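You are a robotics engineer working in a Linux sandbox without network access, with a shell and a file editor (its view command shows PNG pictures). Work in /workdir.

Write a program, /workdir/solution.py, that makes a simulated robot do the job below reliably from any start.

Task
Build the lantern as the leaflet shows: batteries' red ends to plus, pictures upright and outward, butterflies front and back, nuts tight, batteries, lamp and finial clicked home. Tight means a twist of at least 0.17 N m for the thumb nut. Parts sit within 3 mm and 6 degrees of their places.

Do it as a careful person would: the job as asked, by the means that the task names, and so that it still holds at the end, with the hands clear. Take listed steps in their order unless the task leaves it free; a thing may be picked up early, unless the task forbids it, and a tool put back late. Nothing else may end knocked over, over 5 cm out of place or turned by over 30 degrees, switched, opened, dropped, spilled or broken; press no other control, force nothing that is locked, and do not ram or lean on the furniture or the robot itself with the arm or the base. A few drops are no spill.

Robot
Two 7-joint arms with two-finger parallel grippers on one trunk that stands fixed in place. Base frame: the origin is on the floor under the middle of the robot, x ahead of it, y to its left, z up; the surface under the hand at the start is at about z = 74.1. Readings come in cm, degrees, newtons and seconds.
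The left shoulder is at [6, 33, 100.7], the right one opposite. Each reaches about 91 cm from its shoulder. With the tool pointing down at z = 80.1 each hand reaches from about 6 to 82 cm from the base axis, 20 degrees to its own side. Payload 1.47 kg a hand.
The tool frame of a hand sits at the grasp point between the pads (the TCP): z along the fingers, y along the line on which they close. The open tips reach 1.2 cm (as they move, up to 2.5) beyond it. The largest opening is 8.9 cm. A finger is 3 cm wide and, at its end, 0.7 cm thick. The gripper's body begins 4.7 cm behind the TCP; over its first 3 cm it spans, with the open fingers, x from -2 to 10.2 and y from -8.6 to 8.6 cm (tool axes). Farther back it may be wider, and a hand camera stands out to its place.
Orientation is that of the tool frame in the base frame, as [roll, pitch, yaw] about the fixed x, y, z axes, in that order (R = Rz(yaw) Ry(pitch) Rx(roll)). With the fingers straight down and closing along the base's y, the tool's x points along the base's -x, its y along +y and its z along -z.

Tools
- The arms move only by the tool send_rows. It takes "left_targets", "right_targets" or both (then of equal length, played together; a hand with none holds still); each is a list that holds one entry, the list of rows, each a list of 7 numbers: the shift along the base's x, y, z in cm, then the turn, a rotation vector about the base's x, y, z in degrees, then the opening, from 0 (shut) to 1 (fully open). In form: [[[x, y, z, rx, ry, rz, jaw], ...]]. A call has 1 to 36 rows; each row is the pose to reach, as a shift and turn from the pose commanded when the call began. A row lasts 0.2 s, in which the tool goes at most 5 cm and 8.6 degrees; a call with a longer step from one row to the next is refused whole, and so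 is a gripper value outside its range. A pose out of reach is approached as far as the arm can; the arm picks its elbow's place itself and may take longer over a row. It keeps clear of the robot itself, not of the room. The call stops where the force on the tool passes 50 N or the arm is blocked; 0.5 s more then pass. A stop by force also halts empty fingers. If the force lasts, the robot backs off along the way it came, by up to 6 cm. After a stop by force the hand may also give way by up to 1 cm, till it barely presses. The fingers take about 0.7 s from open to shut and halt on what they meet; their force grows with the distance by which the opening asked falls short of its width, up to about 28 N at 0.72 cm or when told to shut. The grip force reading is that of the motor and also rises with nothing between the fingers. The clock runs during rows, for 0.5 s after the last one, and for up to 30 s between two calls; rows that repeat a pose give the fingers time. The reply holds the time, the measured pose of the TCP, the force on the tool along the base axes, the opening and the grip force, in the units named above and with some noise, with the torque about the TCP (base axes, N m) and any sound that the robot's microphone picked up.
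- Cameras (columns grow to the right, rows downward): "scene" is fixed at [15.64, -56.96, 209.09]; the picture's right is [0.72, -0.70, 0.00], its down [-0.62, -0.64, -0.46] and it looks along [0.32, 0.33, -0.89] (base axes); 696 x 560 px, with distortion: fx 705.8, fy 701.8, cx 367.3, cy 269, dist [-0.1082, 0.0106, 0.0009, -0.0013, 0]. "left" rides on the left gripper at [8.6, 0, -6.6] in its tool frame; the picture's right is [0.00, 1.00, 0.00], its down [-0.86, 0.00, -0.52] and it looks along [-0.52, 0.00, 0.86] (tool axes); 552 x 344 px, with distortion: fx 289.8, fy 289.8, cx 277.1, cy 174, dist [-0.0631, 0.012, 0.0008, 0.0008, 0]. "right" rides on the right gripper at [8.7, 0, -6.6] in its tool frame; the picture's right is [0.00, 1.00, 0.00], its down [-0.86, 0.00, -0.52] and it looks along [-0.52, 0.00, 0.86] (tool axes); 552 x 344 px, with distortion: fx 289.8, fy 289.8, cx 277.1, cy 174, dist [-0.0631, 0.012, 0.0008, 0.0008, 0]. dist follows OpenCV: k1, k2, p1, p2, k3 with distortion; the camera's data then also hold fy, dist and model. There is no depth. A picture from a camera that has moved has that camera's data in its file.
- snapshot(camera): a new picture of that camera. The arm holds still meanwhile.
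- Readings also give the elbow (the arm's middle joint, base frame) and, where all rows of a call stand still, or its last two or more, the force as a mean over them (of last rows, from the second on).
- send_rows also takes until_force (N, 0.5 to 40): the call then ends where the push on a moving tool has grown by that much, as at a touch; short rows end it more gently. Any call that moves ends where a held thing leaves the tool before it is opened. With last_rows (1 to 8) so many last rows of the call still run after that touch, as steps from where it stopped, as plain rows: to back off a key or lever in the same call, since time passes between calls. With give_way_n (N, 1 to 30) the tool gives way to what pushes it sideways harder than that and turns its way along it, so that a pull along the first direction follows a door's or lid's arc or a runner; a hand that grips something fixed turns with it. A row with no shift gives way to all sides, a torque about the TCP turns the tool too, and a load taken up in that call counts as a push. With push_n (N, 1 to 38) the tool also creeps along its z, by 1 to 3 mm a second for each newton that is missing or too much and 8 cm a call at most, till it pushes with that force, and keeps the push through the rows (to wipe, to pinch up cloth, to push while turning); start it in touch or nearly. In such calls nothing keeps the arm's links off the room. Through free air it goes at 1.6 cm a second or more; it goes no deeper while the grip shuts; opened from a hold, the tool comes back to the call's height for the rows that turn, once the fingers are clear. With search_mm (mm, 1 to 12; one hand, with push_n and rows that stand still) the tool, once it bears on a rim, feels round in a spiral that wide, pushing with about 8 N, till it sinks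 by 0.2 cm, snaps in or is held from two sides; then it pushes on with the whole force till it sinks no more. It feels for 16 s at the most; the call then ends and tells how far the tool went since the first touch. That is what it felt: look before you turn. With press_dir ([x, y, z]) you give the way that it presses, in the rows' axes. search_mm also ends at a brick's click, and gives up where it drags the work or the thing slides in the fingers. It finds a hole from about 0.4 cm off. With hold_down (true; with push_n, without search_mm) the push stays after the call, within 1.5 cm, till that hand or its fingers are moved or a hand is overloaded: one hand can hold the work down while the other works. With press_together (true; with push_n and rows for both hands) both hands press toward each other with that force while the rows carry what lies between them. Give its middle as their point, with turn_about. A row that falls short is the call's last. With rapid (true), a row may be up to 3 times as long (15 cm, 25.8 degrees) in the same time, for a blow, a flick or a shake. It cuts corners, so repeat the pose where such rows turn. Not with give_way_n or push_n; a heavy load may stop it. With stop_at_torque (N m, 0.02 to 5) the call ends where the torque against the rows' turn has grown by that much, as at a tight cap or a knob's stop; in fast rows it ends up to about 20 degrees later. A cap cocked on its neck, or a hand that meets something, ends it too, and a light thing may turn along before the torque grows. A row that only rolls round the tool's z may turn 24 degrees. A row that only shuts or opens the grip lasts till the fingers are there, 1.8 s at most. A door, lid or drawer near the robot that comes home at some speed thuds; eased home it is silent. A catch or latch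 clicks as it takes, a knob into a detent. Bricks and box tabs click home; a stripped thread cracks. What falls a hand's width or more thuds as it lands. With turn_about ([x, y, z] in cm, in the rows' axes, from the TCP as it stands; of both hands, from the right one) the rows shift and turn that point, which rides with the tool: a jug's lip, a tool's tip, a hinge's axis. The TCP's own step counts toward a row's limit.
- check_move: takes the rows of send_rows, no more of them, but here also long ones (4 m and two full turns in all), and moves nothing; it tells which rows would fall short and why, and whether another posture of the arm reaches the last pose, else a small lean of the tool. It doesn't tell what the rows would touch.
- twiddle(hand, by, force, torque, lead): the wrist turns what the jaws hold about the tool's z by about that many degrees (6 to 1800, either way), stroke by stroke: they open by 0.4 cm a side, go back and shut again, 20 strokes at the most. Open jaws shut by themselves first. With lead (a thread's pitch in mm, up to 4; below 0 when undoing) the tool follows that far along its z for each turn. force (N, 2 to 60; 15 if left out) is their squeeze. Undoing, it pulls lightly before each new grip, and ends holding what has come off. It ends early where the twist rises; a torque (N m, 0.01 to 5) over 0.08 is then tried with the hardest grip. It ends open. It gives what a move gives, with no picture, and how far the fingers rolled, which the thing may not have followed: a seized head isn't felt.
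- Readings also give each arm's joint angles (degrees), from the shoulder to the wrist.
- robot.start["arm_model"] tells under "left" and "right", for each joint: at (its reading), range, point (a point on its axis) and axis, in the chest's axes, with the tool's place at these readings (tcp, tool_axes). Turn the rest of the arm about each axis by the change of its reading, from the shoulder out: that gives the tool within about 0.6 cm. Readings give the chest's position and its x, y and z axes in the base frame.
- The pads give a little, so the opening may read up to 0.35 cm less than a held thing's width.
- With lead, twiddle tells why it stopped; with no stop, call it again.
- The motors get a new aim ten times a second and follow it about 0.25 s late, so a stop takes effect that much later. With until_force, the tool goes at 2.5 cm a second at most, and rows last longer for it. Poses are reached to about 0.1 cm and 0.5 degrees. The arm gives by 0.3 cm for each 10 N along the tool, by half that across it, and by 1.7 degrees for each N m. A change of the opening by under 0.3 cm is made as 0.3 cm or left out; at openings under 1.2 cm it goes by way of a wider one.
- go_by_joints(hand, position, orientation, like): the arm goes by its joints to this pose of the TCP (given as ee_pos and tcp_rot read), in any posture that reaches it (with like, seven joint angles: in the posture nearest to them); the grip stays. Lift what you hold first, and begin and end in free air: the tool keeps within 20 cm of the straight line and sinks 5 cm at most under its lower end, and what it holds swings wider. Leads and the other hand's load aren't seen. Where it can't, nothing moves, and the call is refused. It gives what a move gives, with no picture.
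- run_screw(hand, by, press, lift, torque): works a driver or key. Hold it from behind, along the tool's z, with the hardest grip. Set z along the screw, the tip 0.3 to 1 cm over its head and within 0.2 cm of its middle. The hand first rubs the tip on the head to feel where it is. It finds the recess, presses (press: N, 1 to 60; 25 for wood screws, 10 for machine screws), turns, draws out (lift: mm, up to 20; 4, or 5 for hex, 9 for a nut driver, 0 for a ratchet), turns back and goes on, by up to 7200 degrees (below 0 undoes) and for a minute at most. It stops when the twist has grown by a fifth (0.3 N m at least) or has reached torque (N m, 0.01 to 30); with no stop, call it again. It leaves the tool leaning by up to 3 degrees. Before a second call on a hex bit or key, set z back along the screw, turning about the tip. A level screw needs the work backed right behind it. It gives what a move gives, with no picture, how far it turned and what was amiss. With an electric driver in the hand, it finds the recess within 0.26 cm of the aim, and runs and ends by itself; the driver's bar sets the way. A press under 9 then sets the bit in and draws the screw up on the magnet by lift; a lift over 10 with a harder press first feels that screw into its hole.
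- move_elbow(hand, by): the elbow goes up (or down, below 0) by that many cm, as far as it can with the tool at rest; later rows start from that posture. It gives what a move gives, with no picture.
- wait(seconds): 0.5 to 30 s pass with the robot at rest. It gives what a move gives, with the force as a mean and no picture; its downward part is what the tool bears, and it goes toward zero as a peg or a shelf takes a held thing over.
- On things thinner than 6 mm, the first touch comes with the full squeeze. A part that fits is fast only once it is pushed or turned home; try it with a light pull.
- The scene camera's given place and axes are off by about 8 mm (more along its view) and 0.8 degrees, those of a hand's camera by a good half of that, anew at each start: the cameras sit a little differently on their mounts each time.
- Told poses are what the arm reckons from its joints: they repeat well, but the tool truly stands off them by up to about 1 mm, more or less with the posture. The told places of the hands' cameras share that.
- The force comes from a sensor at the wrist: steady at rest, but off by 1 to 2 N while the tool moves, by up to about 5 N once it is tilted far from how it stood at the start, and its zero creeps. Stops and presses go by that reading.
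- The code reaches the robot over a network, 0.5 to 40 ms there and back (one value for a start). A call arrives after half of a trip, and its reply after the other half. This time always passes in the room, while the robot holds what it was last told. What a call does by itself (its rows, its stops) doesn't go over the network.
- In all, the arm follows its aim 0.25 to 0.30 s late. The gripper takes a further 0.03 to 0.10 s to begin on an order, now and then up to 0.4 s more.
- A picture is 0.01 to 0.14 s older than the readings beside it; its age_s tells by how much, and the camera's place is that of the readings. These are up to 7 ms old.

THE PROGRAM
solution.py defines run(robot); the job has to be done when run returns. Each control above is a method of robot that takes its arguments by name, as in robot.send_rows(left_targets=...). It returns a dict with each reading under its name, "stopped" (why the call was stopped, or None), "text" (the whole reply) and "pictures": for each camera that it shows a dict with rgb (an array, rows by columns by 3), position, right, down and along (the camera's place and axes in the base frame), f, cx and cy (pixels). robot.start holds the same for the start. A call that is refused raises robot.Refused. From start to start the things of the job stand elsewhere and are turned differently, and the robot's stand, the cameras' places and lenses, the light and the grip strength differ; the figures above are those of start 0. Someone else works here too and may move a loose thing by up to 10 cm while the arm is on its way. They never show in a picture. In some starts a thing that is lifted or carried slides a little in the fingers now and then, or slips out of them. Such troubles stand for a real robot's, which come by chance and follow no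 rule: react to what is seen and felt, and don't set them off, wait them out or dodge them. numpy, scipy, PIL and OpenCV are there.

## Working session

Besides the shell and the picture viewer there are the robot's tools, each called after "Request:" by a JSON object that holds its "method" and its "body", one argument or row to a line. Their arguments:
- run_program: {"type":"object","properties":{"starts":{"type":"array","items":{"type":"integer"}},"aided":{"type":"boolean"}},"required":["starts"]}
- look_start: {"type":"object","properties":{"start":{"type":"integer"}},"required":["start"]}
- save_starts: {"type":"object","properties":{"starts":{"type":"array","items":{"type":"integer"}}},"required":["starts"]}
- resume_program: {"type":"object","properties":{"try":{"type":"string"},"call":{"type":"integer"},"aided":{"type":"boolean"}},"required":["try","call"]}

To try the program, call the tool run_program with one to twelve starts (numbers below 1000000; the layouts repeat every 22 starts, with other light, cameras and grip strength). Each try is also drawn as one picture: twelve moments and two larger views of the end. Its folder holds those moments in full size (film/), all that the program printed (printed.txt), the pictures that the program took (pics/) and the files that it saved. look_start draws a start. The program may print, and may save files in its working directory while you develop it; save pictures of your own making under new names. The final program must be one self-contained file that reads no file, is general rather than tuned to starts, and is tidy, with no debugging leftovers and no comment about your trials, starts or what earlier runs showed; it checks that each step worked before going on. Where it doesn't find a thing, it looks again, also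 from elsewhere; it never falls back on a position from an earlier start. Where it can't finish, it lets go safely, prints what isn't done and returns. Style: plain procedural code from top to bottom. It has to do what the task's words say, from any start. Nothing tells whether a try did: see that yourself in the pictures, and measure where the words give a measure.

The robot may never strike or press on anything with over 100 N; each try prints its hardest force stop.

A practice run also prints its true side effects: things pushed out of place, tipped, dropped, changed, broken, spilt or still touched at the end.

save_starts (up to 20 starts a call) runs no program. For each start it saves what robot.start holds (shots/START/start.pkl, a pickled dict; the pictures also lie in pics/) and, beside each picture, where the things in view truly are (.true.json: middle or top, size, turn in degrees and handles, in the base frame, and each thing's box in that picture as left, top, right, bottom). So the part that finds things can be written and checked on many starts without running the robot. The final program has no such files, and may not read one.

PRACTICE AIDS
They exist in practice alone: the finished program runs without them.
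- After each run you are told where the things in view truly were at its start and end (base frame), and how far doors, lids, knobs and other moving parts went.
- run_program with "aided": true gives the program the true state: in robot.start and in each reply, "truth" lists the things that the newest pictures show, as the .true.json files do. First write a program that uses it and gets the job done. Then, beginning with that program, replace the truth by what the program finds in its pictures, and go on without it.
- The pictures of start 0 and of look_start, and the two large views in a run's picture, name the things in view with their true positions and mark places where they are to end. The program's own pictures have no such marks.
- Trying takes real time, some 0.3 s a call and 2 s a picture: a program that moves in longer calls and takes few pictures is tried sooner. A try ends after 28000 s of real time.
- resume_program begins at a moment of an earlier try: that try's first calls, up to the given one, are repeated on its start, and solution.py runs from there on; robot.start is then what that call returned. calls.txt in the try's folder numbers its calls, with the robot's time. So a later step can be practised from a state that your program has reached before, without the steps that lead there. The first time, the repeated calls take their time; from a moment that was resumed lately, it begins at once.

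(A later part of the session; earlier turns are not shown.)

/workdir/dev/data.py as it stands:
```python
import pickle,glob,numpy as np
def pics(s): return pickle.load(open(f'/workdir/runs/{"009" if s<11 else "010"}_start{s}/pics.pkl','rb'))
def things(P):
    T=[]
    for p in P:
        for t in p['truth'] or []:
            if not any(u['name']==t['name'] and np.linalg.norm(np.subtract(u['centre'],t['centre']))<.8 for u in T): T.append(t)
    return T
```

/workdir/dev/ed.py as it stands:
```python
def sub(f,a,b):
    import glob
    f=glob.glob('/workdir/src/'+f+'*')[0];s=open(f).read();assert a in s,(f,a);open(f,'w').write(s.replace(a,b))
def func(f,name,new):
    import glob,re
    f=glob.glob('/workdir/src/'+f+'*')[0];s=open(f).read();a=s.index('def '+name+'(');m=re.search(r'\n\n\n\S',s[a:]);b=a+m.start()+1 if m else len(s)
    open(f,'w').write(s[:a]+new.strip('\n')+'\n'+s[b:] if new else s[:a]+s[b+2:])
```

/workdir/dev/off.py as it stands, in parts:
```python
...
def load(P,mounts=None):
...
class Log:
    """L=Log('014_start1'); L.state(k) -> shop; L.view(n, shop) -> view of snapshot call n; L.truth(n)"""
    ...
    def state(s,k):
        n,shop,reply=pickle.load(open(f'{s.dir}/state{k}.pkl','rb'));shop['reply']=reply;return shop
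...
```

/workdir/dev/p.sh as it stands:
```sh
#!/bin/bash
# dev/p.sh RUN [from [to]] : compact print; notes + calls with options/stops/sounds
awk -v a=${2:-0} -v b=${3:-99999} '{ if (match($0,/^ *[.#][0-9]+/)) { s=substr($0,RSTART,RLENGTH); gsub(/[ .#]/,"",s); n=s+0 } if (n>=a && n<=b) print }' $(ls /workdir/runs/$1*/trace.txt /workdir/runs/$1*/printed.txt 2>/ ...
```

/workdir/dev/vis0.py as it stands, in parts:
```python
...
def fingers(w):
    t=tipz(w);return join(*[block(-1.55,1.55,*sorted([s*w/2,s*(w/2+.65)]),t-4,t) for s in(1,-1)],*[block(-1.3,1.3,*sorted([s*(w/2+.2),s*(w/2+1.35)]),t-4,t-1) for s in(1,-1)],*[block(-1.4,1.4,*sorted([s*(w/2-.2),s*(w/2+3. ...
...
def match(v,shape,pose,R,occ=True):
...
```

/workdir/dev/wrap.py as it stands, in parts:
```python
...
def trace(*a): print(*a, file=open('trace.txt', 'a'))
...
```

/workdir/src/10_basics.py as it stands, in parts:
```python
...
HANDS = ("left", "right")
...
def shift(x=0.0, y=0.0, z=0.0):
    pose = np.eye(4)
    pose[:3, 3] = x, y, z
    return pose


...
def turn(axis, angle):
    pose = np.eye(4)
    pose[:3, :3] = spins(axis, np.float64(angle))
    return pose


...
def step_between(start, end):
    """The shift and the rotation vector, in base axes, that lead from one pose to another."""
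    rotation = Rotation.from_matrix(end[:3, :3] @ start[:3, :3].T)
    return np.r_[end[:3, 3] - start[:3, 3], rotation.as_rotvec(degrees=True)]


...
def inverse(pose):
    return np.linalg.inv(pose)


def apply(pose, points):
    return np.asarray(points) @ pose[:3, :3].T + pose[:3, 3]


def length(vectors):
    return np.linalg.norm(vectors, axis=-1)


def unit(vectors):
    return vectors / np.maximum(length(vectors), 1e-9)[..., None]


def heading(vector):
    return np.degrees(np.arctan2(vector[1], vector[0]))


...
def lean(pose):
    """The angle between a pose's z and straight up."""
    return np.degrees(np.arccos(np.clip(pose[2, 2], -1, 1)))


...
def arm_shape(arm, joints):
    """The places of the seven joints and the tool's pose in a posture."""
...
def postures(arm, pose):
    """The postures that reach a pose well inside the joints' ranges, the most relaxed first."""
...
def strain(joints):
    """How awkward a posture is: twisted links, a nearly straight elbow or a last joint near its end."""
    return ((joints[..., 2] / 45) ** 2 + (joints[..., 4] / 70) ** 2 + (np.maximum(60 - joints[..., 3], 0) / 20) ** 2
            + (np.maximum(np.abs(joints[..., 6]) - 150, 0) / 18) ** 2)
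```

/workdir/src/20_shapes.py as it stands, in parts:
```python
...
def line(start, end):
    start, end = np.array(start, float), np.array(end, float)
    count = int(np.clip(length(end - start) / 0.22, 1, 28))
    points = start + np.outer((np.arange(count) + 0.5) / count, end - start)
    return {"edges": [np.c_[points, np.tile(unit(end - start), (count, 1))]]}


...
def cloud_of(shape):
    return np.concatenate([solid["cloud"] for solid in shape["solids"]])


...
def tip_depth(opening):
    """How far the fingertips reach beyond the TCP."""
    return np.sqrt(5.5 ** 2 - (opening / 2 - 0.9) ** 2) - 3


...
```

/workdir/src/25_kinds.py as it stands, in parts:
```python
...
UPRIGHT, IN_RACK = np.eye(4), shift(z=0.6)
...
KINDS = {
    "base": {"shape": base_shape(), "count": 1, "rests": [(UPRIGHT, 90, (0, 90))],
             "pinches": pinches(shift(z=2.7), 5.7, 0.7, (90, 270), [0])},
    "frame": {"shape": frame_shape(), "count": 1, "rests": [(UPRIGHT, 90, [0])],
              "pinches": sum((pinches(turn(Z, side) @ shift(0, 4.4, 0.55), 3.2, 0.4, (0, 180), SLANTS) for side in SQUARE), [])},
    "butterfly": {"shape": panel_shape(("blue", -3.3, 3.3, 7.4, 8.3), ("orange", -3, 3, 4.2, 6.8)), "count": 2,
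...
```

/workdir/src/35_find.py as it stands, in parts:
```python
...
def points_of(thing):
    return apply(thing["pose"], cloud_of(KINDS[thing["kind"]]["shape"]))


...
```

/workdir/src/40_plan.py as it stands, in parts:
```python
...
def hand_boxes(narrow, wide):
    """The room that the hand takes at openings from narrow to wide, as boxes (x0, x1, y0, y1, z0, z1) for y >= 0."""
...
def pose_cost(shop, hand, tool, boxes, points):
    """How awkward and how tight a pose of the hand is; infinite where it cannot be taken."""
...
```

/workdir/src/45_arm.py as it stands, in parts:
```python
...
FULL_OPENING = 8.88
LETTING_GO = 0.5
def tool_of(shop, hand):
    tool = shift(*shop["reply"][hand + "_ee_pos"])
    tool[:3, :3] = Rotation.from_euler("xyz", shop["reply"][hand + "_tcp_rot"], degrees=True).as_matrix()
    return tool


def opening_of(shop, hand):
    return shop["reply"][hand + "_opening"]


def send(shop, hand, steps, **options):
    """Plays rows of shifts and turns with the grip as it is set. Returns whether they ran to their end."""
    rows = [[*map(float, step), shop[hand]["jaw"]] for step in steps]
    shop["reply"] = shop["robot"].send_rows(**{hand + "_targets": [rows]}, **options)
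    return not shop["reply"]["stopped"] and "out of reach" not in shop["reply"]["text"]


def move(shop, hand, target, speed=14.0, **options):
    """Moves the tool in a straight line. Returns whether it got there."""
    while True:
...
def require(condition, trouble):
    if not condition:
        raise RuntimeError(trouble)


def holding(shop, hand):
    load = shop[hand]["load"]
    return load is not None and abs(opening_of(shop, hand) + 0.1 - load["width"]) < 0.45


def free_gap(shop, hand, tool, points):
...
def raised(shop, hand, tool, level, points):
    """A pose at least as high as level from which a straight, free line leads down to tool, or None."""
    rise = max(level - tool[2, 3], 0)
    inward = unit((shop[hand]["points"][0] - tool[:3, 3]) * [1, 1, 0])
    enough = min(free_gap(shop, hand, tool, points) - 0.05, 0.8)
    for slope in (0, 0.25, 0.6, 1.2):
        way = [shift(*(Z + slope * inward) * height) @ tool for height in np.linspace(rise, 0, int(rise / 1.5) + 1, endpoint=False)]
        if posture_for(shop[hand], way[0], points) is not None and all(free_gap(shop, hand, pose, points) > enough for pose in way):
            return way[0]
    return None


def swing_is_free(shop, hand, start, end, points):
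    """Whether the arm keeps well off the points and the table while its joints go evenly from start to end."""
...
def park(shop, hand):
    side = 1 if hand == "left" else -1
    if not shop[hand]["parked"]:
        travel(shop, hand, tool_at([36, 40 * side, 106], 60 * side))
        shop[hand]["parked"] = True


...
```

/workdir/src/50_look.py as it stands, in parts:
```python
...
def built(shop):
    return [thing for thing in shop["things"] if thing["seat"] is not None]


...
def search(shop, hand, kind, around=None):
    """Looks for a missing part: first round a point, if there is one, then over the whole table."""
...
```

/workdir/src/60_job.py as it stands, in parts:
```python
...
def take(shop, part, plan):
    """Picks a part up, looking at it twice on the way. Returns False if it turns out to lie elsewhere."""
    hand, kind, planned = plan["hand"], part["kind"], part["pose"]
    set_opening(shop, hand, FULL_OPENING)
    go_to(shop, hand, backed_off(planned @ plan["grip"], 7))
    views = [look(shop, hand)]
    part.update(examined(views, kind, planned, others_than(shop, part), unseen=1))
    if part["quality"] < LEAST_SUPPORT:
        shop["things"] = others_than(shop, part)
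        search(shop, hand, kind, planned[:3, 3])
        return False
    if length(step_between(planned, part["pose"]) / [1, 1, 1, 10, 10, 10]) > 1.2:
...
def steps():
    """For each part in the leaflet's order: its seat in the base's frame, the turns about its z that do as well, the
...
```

View /workdir/start0/pics/000_scene.png

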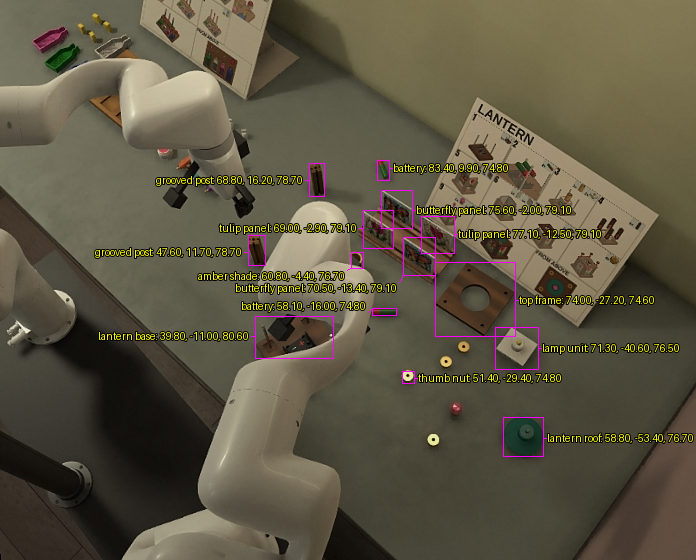

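```bash
cd /workdir && cat > dev/stats.py <<'E'
import re,sys,glob,collections,numpy as np
np.set_printoptions(precision=2,suppress=True,linewidth=220)
S=collections.defaultdict(list)
for pat in sys.argv[2:]:
  for f in glob.glob(f'/workdir/runs/{pat}*/trace.txt'):
    for l in open(f):
        m=re.match(r'#\d+ t\d+ ('+sys.argv[1]+r') ([a-z]*) ?(.*)',l)
        if m:
            try: S[m[1],m[2]].append([float(x) for x in re.findall(r'-?\d+\.?\d*',m[3])])
            except Exception: pass
for k,v in sorted(S.items()):
    n=min(map(len,v));v=np.array([x[:n] for x in v]);print(*k,len(v),'min',v.min(0),'max',v.max(0),*(['mean',v.mean(0)] if n<3 else []))
E
python dev/stats.py 'seated|touch|load|lantern|near' 015 017; grep -h -B1 -A2 "left the tool" runs/01[57]*/trace.txt | cut -c1-200 | sed -E 's/T \[[^]]*\]//' ; python - <<'E'
import pickle
s=pickle.load(open('/workdir/shots/0/start.pkl','rb'));print(s['arm_model']['left']['range'])
E
```

```text
lantern  277 min [ 0.41 -0.29 -0.33 -0.25 -0.    0.   -3.51] max [ 0.82  0.43  0.26  0.31 -0.    0.    1.02]
load base 7 min [ 0.51 -0.04 -0.05 -0.05 -0.38 -0.59 -0.14] max [0.57 0.09 0.03 0.07 0.06 0.15 0.1 ]
load battery 30 min [ 0.48 -0.14 -0.06 -0.1   0.   -1.39 -1.24] max [0.81 0.07 0.03 0.11 0.04 1.14 0.52]
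load butterfly 23 min [ 0.39 -0.15 -0.03 -0.11 -0.26 -2.7  -0.43] max [0.88 0.09 0.03 0.29 0.61 3.26 0.88]
load finial 8 min [ 0.32 -0.14 -0.03 -0.06 -0.04 -0.81 -0.37] max [0.63 0.06 0.03 0.08 0.06 1.88 0.11]
load frame 4 min [ 0.63 -0.06 -0.1  -0.   -0.52 -0.11 -0.21] max [ 0.81 -0.01  0.05  0.2   0.19  0.28  1.59]
load lamp 12 min [ 0.51 -0.07 -0.02 -0.02 -0.17 -0.44 -0.38] max [0.69 0.04 0.02 0.03 0.05 0.8  0.26]
load nut 34 min [ 0.54 -0.17 -0.05 -0.1  -0.02 -0.76 -0.3 ] max [0.93 0.1  0.04 0.06 0.03 0.36 0.23]
load post 25 min [ 0.68 -0.09 -0.03 -0.12 -0.68 -0.4  -0.56] max [0.89 0.12 0.03 0.29 0.69 0.46 0.71]
load roof 4 min [ 0.46  0.02 -0.04 -0.08 -0.03 -0.59 -0.37] max [ 0.62  0.12  0.02  0.05  0.12  0.34 -0.  ]
load shade 12 min [ 0.54 -0.05 -0.02 -0.03 -0.12 -1.25 -0.02] max [0.67 0.06 0.02 0.11 0.13 0.5  0.03]
load tulip 20 min [ 0.64 -0.18 -0.04 -0.28 -0.31 -3.42 -0.39] max [0.88 0.26 0.03 0.21 0.26 3.32 0.44]
near battery 19 min [ 0.54  0.06 -0.1  -0.08 -0.01  0.   -0.   -3.  ] max [ 0.77  0.76  0.1   0.11  0.01  0.   -0.    1.49]
near butterfly 12 min [ 0.42  0.4  -0.12 -0.03 -0.05 -0.   -0.   -0.15] max [ 0.8   0.84  0.07  0.04  0.05 -0.   -0.    0.25]
near finial 4 min [ 0.46  0.43 -0.03 -0.16  0.   -0.   -0.   -0.47] max [ 0.79  0.78  0.03  0.01  0.01 -0.   -0.    0.01]
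near frame 5 min [ 0.79  0.82 -0.08 -0.15 -0.02  0.   -0.   -0.06] max [ 0.95  0.95  0.05  0.02  0.04  0.   -0.    0.21]
near lamp 6 min [ 0.41  0.59 -0.07 -0.01 -0.04  0.    0.   -0.22] max [0.85 0.79 0.01 0.03 0.03 0.   0.   0.18]
near nut 18 min [ 0.66  0.7  -0.04 -0.1  -0.01 -0.    0.    0.  ] max [ 0.9   0.85  0.11  0.08  0.02 -0.    0.    0.01]
near post 25 min [ 0.72  0.78 -0.04 -0.1  -0.01  0.   -0.   -0.41] max [ 0.89  0.91  0.04  0.03  0.02  0.   -0.    0.23]
near roof 6 min [ 0.54  0.01 -0.01 -0.06 -0.   -0.   -0.   -0.01] max [ 0.68  0.68  0.06  0.02  0.06 -0.   -0.    0.04]
near shade 6 min [ 0.8   0.75 -0.01 -0.08 -0.01  0.    0.   -0.04] max [0.87 0.79 0.06 0.04 0.01 0.   0.   0.13]
near tulip 12 min [ 0.42  0.32 -0.21 -0.13 -0.12  0.   -0.   -0.48] max [ 0.78  0.81  0.24  0.03  0.01  0.   -0.    0.39]
seated battery 13 min [ 0.71 -0.07 -0.04  0.03 -0.33 -0.45 -0.57] max [ 0.94  0.08  0.07  0.22  0.46 -0.04  1.04]
seated butterfly 11 min [ 0.31 -0.13 -0.08 -0.04 -0.15 -0.59 -0.5 ] max [0.98 0.05 0.04 0.42 0.5  0.14 2.57]
seated finial 4 min [ 0.63  0.01 -0.    0.04 -0.16 -0.02 -0.03] max [0.73 0.11 0.03 0.19 0.33 0.51 0.  ]
seated frame 4 min [ 0.69 -0.01  0.   -0.03  0.14 -0.04 -0.06] max [ 0.79  0.    0.01 -0.    0.48  0.43  0.02]
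seated lamp 6 min [ 0.63 -0.01 -0.02 -0.01 -0.43 -0.28 -0.06] max [0.72 0.02 0.02 0.07 0.08 0.05 0.07]
seated nut 16 min [ 0.56 -0.05 -0.05 -0.12 -0.27 -0.34 -0.01] max [0.84 0.06 0.06 0.24 0.18 0.25 0.  ]
seated post 24 min [ 0.63 -0.05 -0.04 -0.15 -0.48 -0.26 -1.05] max [0.9  0.04 0.04 0.18 0.34 0.44 0.51]
seated roof 4 min [ 0.64 -0.04 -0.   -0.08 -0.   -0.07 -0.  ] max [ 0.71  0.08  0.03  0.07  0.12  0.2  -0.  ]
seated shade 6 min [ 0.78 -0.05 -0.02  0.02 -0.24 -0.19 -0.02] max [0.84 0.03 0.05 0.1  0.19 0.21 0.02]
seated tulip 10 min [ 0.54 -0.13 -0.03 -0.27 -1.1  -1.23 -0.25] max [0.99 0.04 0.07 0.39 1.93 1.2  0.72]
touch battery 13 min [0.46] max [0.95] mean [0.69]
touch butterfly 11 min [3.94] max [9.16] mean [4.47]
touch finial 4 min [-0.08] max [0.36] mean [0.21]
touch frame 4 min [-0.07] max [0.21] mean [0.03]
touch lamp 6 min [0.15] max [0.18] mean [0.17]
touch nut 16 min [0.38] max [0.99] mean [0.65]
touch post 24 min [-0.22] max [0.09] mean [-0.06]
touch roof 4 min [-0.07] max [0.51] mean [0.11]
touch shade 6 min [-0.08] max [0.05] mean [-0.02]
touch tulip 10 min [3.93] max [4.03] mean [3.97]
   .321 send r  [82.55 -20.82 94.47] F [-0.3 1.2 -0.3]  o 2.83
   .322 go_b r  [59.87 -1.43 94.86] F [-0.1 -2.1 -0.9]  o 0.0 heard: thud stopped (right hand): the held thing left the tool; the commanded pose is now the measured one
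#322 t474 TROUBLE the hand was stopped on its way across
   .323 send r  [59.98 -0.96 95.08] F [0.0 -0.4 0.0]  o 8.89
--
   .427 send r  [77.84 -37.46 79.69] F [-1.1 0.3 0.8]  o 2.99
   .428 send r  [77.86 -37.45 82.68] F [-0.8 0.1 0.7]  o 0.0 stopped in row 3 (right hand): the held thing left the tool; the commanded pose is now the measured one
#428 t849 TROUBLE the roof slipped out
   .429 send r  [77.86 -37.46 82.67] F [-0.8 0.1 0.6]  o 8.89
--
   .48 send l  [38.76 -25.25 83.87] F [0.3 0.0 -3.2]  o 5.71
   .49 go_b l  [38.91 -16.38 85.16] F [-3.1 0.0 0.9]  o 0.0 stopped (left hand): the held thing left the tool; the commanded pose is now the measured one
Traceback (most recent call last):
  File "solution.py", line 1372, in run
[[-175.0, 175.0], [-116.0, 118.0], [-175.0, 175.0], [-3.0, 181.0], [-175.0, 175.0], [-95.0, 178.0], [-175.0, 175.0]]
```

```bash
cd /workdir && python - <<'E'
import re,glob,pickle,collections,numpy as np
R=collections.defaultdict(list)
for d in sorted(glob.glob('runs/01[57]_*')):
    L=open(d+'/trace.txt').read().split('\n');f=sorted(glob.glob(d+'/state*.pkl'))
    if not f: continue
    tab=pickle.load(open(f[0],'rb'))[1]['table']
    for i,l in enumerate(L):
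        m=re.match(r'#\d+ t\d+ touch (\w+) (\S+)',l)
        if m and m[1] in('nut','roof','finial'):
            z=float(re.search(r'\[\S+ \S+ (\S+)\] F',L[i-1])[1]);j=max(k for k in range(i) if ' near ' in L[k]);z0=float(re.search(r'\[\S+ \S+ (\S+)\] F',L[j+2])[1])
            R[m[1]].append(f"{m[2]}/{z-z0-dict(nut=11.7,roof=11.1,finial=15.1)[m[1]]:.2f}")
for k in R: print(k,*R[k])
E
PAT=. W=150 dev/p.sh 017_start3 | grep -n "STEP 13" ; grep -c "left the tool" runs/017_start*/trace.txt
```

```text
nut 0.94/0.99 0.92/0.88 0.99/0.90 0.69/1.00 0.48/0.48 0.95/1.03 0.46/0.50 0.41/0.42 0.88/0.91 0.52/0.51 0.38/0.51 0.44/0.44 0.88/0.91 0.48/0.47 0.42/0.42 0.51/0.50
roof -0.07/-0.05 0.51/0.34 0.0/-0.14 0.01/-0.14
finial -0.08/0.25 0.27/0.19 0.36/-0.28 0.31/0.23
397:#344 t491 === STEP 13.0 nut cpu 26.28
runs/017_start10/trace.txt:0
runs/017_start12/trace.txt:0
runs/017_start2/trace.txt:0
runs/017_start3/trace.txt:0
runs/017_start5/trace.txt:0
runs/017_start7/trace.txt:0
runs/017_start8/trace.txt:1
runs/017_start9/trace.txt:0
```

```bash
cd /workdir && cat > dev/t.py <<'E'
exec(open('/workdir/dev/off.py').read())
L=Log('017_start3');shop=L.state(8);b=shop['base']
print(b['pose'][:3,3],heading(b['pose'][:3,0]))
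pts=np.concatenate([points_of(t) for t in built(shop)])
for st in steps()[8:12]:
    g=b['pose']@st['seat'];out=[]
    for sl in (-90,-75,-62,-52,-45,-35,35,45,52,62,75,90):
        best=min(max(pose_cost(shop,h,shift(z=z)@g@shift(z=8.1)@turn(Z,90)@turn(Y,180+sl)@turn(Z,f)@shift(z=-1),hand_boxes(7.8,8.3),pts) for z in (4,13)) for h in HANDS for f in (0,180))
        out.append(f'{sl}:{best:.1f}')
    print(round(heading(-g[:3,1])),*out)
print((shift(z=8.1)@turn(Z,90)@turn(Y,180+45))[:3,2])
E
python dev/t.py
```

```text
[39.91 -4.33 74.15] -44.76861488041909
-135 -90:inf -75:inf -62:inf -52:inf -45:inf -35:4.4 35:4.3 45:inf 52:inf 62:inf 75:inf 90:inf
-45 -90:inf -75:inf -62:inf -52:inf -45:inf -35:4.4 35:4.3 45:inf 52:inf 62:inf 75:inf 90:inf
45 -90:inf -75:inf -62:inf -52:inf -45:inf -35:4.3 35:4.4 45:inf 52:inf 62:inf 75:inf 90:inf
135 -90:inf -75:inf -62:inf -52:inf -45:inf -35:4.4 35:4.3 45:inf 52:inf 62:inf 75:inf 90:inf
[-0.   -0.71 -0.71]
```

```bash
cd /workdir && cp -r src src_ctx3
cat > src/40_plan.py <<'E'


# ---------------------------------------------------------------- planning
# The "shop" is a dict with the robot and its last reply, the arms, the table's height, the things that were found
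# (kind, pose and, once built in, the seat in the base's frame), the low clutter that is not part of the kit, and the
# poses of the tool at which a grasp has failed.

# How a part is set down: the heights over its goal at which it is lined up, how far the tool may tilt, the ledge
# (a height over the table) that the fingers must stay over, and how far the part may slide down once it is let go.
PLAINLY = {"heights": (3,), "most_tilt": 63, "ledge": 0.0, "slide": 0.3}


def tool_at(position, yaw, pitch=0.0):
    """The tool pointing down with its camera looking towards yaw, and pitched that way."""
    return shift(*position) @ turn(Z, yaw) @ turn(Y, 180 - pitch)


def tilt(tool):
    return 180 - lean(tool)


def hand_boxes(narrow, wide):
    """The room that the hand takes at openings from narrow to wide, as boxes (x0, x1, y0, y1, z0, z1) for y >= 0."""
    tip, half = tip_depth(narrow), min(wide, FULL_OPENING) / 2
    return np.array([[-1.55, 1.55, narrow / 2, half + 0.75, -3, tip], [-0.8, 0.8, half, half + 1.45, -3, tip - 1],
                     [-1.5, 1.5, half, half + 2.5, -5, tip - 3.5], [-1.3, 1.3, half, min(half + 5.1, 8.6), -10, tip - 5.3],
                     [-2.2, 3.2, -1, 5.3, -15, -4.6], [-3.8, 3.8, -1, 5.3, -15, -7.9], [-5.6, 0, -1, 2, -12, -8.2],
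                     [0, 10.8, -1, 1.6, -12, -6.5], [-5.5, 5.5, -1, 5.5, -28, -14]])


def gap_to_boxes(points, boxes):
    if not len(points):
        return 99.0
    return np.maximum(boxes[:, ::2, None] - points.T, points.T - boxes[:, 1::2, None]).max(axis=1).min()


def hand_gap(tool, boxes, points):
    """The hand's distance from the nearest of the points."""
    local = apply(inverse(tool), points)
    local[:, 1] = np.abs(local[:, 1])
    return gap_to_boxes(local[(local[:, 1] < 13) & (np.abs(local[:, 0] - 2) < 13) & (local[:, 2] < 7)], boxes)


def body_height(tool, boxes):
    """The height of the lowest corner of the hand, leaving out the fingers."""
    spans = boxes[2:].reshape(-1, 3, 2) * tool[2, :3, None]
    return tool[2, 3] + np.min(spans[:, 0].min(axis=1) - np.abs(spans[:, 1, 1]) + spans[:, 2].min(axis=1))


def finger_height(tool, opening):
    """The height of the lowest corner of the fingertips."""
    return tool[2, 3] + tip_depth(opening) * tool[2, 2] - 1.55 * abs(tool[2, 0])


def load_gap(kind, pose, points):
    cloud = cloud_of(KINDS[kind]["shape"])
    return gap_to_boxes(apply(inverse(pose), points), np.c_[cloud.min(axis=0), cloud.max(axis=0)].reshape(1, 6))


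def forearm_gap(arm, joints, points):
    places = arm_shape(arm, joints)[0]
    links = np.r_[np.linspace(places[3], places[4], 6), places[5:]]
    near = points[points[:, 2] > links[:, 2].min() - 12]
    return length(near[:, None] - links).min() - 6.5 if len(near) else 99.0


def obstacles(shop, *left_out):
    return np.concatenate([shop["clutter"]] + [points_of(thing) for thing in others_than(shop, *left_out)])


def others_than(shop, *left_out):
    return [thing for thing in shop["things"] if not any(thing is other for other in left_out)]


def posture_for(shop, hand, tool, points):
    """The most relaxed posture that reaches a pose with the wrist off the trunk and the table and the forearm off the
    points. As there may be walls, the arm stays about within the robot's width unless the tool itself is farther out."""
    for joints in postures(shop[hand], tool)[:12:2]:
        places = arm_shape(shop[hand], joints)[0]
        narrow = np.abs(places[:4, 1]).max() < 46 and np.abs(places[4:, 1]).max() < max(44, abs(tool[1, 3]) + 6)
        if narrow and np.all(places[4:, ::2] > [19, shop["table"] + 9]) and forearm_gap(shop[hand], joints, points) > 2:
            return joints
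    return None


def pose_cost(shop, hand, tool, boxes, points):
    """How awkward and how tight a pose of the hand is; infinite where it cannot be taken."""
    gap = hand_gap(tool, boxes, points)
    if gap < 0.05 or body_height(tool, boxes) < shop["table"] + 0.8:
        return np.inf
    joints = posture_for(shop, hand, tool, points)
    return np.inf if joints is None else 0.4 * strain(joints) + 1.5 / (min(gap, 3) + 0.2)


def grasps(part):
    """The ways to pinch a part as it lies, the plainest first: each with the tool in the part's frame as "grip".
    Where a slanting finger's corner would meet the table, the part is taken nearer to that corner."""
    floor, found = points_of(part)[:, 2].min(), []
    for pinch, width, deepest in KINDS[part["kind"]]["pinches"]:
        pose = part["pose"] @ pinch
        if tilt(pose) > 56 or abs(pose[2, 1]) > 0.25:
            continue
        for aside, least in ((0, 0.7 * deepest), (0.6, 0.7 * deepest), (1.2, 0.21), (1.5, 0.15)):
            depth = min((max(pose[2, 3] - floor - 0.14, 0.2) - (1.55 - aside) * abs(pose[2, 0])) / -pose[2, 2], deepest)
            if depth > least:
                found.append({"grip": pinch @ shift(aside * np.sign(pose[2, 0].round(1)), 0, depth - tip_depth(width)),
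                              "width": width, "depth": depth, "cost": tilt(pose) / 10 + 1.5 * aside ** 2 + width / 3})
                break
    return sorted(found, key=lambda grasp: grasp["cost"])


def backed_off(tool, distance):
    """Where the hand comes from on its way to a grasp."""
    return shift(*distance * unit(0.7 * Z - tool[:3, 2])) @ tool


def taking_cost(shop, hand, tool, width, points):
    """How awkward it is to pinch something with the tool at a pose, and the opening with which to come."""
    unsighted = hand_gap(tool, np.array([[2, 6, -1, 1, -4, 0], [5, 9, -1, 1, -7, -3]]), points) < 0
    failures = sum(length(step_between(tool, failed) / [2, 2, 2, 25, 25, 25]) < 1 for failed in shop["failed"])
    for play, cost in ((1.6, 0), (0.7, 1)):
        boxes = hand_boxes(width, width + play)
        if hand_gap(tool, boxes, points) > 0.3 or play < 1:
            cost += pose_cost(shop, hand, tool, boxes, points)
            if cost < np.inf and all(pose_cost(shop, hand, backed_off(tool, d), boxes, points) < np.inf for d in (3, 7)):
                return cost + 2 * unsighted + 4 * failures, width + play
    return np.inf, None


def best_plan(shop, part, start, goals, how):
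    """The cheapest hand, grasp and goal with which to take a part from the pose start and set it down, or None.
    The goals are (pose, cost) pairs. The plan's "slide" is how far short of the goal the hand lets go."""
    points, best = obstacles(shop, part), {"cost": np.inf}
    for grasp, hand in itertools.product(grasps({**part, "pose": start}), HANDS):
        options = [goal for goal in goals if tilt(goal[0] @ grasp["grip"]) < how["most_tilt"]]
        if not options or grasp["cost"] + min(cost for _, cost in options) + 1 > best["cost"]:
            continue
        taking, opening = taking_cost(shop, hand, start @ grasp["grip"], grasp["width"], points)
        boxes = hand_boxes(grasp["width"], grasp["width"] + LETTING_GO)
        for goal, cost in options:
            tool = goal @ grasp["grip"]
            slide = max(shop["table"] + how["ledge"] - finger_height(tool, grasp["width"]), 0)
            cost += grasp["cost"] + taking + tilt(tool) / 20 + 0.5 * shop[hand]["parked"]
            if cost + 0.5 < best["cost"] and slide < how["slide"]:
                cost += pose_cost(shop, hand, shift(z=slide) @ tool, boxes, points)
                if cost < best["cost"] and pose_cost(shop, hand, shift(z=how["heights"][0]) @ tool, boxes, points) < np.inf:
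                    best = {**grasp, "cost": cost, "hand": hand, "opening": opening, "goal": goal, "slide": slide}
    return best if best["cost"] < np.inf else None


def free_places(shop, part, radius):
    """Places on the table, well apart, with nothing else within radius: the handiest for both arms first."""
    points, chosen = obstacles(shop, part)[::2, :2], []
    places = np.array(list(itertools.product(np.arange(28, 62, 2), np.arange(-30, 31, 2), [shop["table"]])))
    gaps = np.array([length(points - place[:2]).min() for place in places]) - radius
    for index in np.argsort(length(places[:, :2] - [41, 0]) - 1.5 * np.minimum(gaps, 5)):
        if gaps[index] > 0 and all(length(places[index] - other) > 7 for other in chosen):
            chosen.append(places[index])
    return chosen


def stopovers(shop, part):
    """Poses in which a part can be left on a free part of the table."""
    kind = KINDS[part["kind"]]
    places = free_places(shop, part, length(np.ptp(cloud_of(kind["shape"]), axis=0)) / 2 + 3)[:4]
    rests = [rest for rest, _, _ in kind["rests"] + kind.get("falls", []) if rest is not IN_RACK]
    return [shift(*place) @ turn(Z, yaw) @ rest for place in places for yaw in range(0, 360, 45) for rest in rests]


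def relay_plan(shop, part, goals, how):
    """The first leg of a part's way to one of the goals by one or two stopovers, or None."""
    stops = stopovers(shop, part)
    for manner in (how, PLAINLY):
        onward = [best_plan(shop, part, stop, goals, manner) for stop in stops]
        goals = [(stop, plan["cost"]) for stop, plan in zip(stops, onward) if plan]
        plan = best_plan(shop, part, part["pose"], goals, PLAINLY)
        if plan:
            return plan
    return None
E
python - <<'E'
exec(open('/workdir/dev/ed.py').read())
func('10','stepped','')
sub('45','posture_for(shop[hand], way[0], points)','posture_for(shop, hand, way[0], points)')
func('45','send','''
def send(shop, hand, steps, **options):
    """Plays rows of shifts and turns with the grip as it is set. Returns whether they ran to their end."""
    rows = [[*map(float, step), shop[hand]["jaw"]] for step in steps]
    shop["reply"] = shop["robot"].send_rows(**{hand + "_targets": [rows]}, **options)
    shop["clicked"] |= "snap" in shop["reply"]["text"].partition("heard:")[2].split("\\n")[0]
    return not shop["reply"]["stopped"] and "out of reach" not in shop["reply"]["text"]
''')
func('45','move','''
def move(shop, hand, target, speed=10.0, **options):
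    """Moves the tool in a straight line. Returns whether it got there."""
    while True:
        step = step_between(tool_of(shop, hand), target)
        count = int(max(length(step[:3]) / (0.2 * speed), length(step[3:]) / 7)) + 1
        arrived = send(shop, hand, [step * row / count for row in range(1, min(count, 36) + 1)], **options)
        if count <= 36 or not arrived:
            return arrived
''')
func('45','set_opening','''
def push_down(shop, hand, force, **options):
    send(shop, hand, [np.zeros(6)] * 5, push_n=force, press_dir=[0, 0, -1], **options)


def set_opening(shop, hand, opening):
    jaw = min(opening / FULL_OPENING, 1.0)
    if jaw != shop[hand]["jaw"]:
        shop[hand]["jaw"] = jaw
        send(shop, hand, [np.zeros(6)])
''')
func('45','holding','''
def holding(shop, hand):
    load = shop[hand]["load"]
    return load is not None and opening_of(shop, hand) > load["width"] / 2
''')
func('45','travel','''
def swing(shop, hand, start, end, splits=3):
    """Takes the joints evenly from one posture to another, in pieces where the tool would stray far from a straight line."""
    first, middle, last = [arm_shape(shop[hand], joints)[1] for joints in (start, (start + end) / 2, end)]
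    if length((middle - (first + last) / 2)[:3, 3]) < 12 and middle[2, 3] > min(first[2, 3], last[2, 3]) - 3:
        try:
            shop["reply"] = shop["robot"].go_by_joints(
                hand=hand, position=last[:3, 3].tolist(), like=end.tolist(),
                orientation=Rotation.from_matrix(last[:3, :3]).as_euler("xyz", degrees=True).tolist())
        except shop["robot"].Refused:
            require(splits > 0, "the arm could not swing across")
        else:
            require(not shop["reply"]["stopped"], "the hand was stopped on its way across")
            return
    swing(shop, hand, start, (start + end) / 2, splits - 1)
    swing(shop, hand, (start + end) / 2, end, splits - 1)


def travel(shop, hand, target):
    """Takes the tool up, across and down to a pose in free air, no higher than is needed to keep clear."""
    arm, points = shop[hand], obstacles(shop, shop[hand]["load"] and shop[hand]["load"]["part"])
    arm["parked"] = False
    for level in shop["table"] + np.arange(0, 50, 5):
        up, over = [raised(shop, hand, tool, level, points) for tool in (tool_of(shop, hand), target)]
        if up is None or over is None:
            continue
        starts, end = postures(arm, up), posture_for(shop, hand, over, points)
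        start = starts[np.argmin(length(starts - shop["reply"][hand + "_joint angles"]))]
        if swing_is_free(shop, hand, start, end, points):
            require(up[2, 3] < tool_of(shop, hand)[2, 3] + 0.3 or move(shop, hand, up), "the hand was stopped on its way up")
            swing(shop, hand, start, end)
            require(over[2, 3] < target[2, 3] + 0.01 or move(shop, hand, target), "the hand was stopped on its way down")
            return
    raise RuntimeError("no free way was found")
''')
func('45','go_to','''
def go_to(shop, hand, target, opening=0.0):
    """Travels with one hand, once the other is out of the way. The fingers narrow before the way or widen after it."""
    park(shop, HANDS[hand == "left"])
    set_opening(shop, hand, min(opening, shop[hand]["jaw"] * FULL_OPENING))
    travel(shop, hand, target)
    set_opening(shop, hand, opening)
''')
E
grep -n "jaw" src/*.py | cut -c1-150
```

```text
src/45_arm.py:22:    rows = [[*map(float, step), shop[hand]["jaw"]] for step in steps]
src/45_arm.py:47:    jaw = min(opening / FULL_OPENING, 1.0)
src/45_arm.py:48:    if jaw != shop[hand]["jaw"]:
src/45_arm.py:49:        shop[hand]["jaw"] = jaw
src/45_arm.py:71:    gap = hand_gap(tool, hand_boxes(opening, max(opening, shop[hand]["jaw"] * FULL_OPENING)), points)
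src/45_arm.py:145:    set_opening(shop, hand, min(opening, shop[hand]["jaw"] * FULL_OPENING))
src/60_job.py:19:    shop[hand]["jaw"] = opening_for(plan["width"]) / FULL_OPENING
src/60_job.py:87:        shop[hand]["jaw"] = opening_for(plan["width"]) / FULL_OPENING
src/60_job.py:208:        shop[hand] = {**read_arm(robot.start, hand), "jaw": 1.0, "load": None, "parked": False,
```

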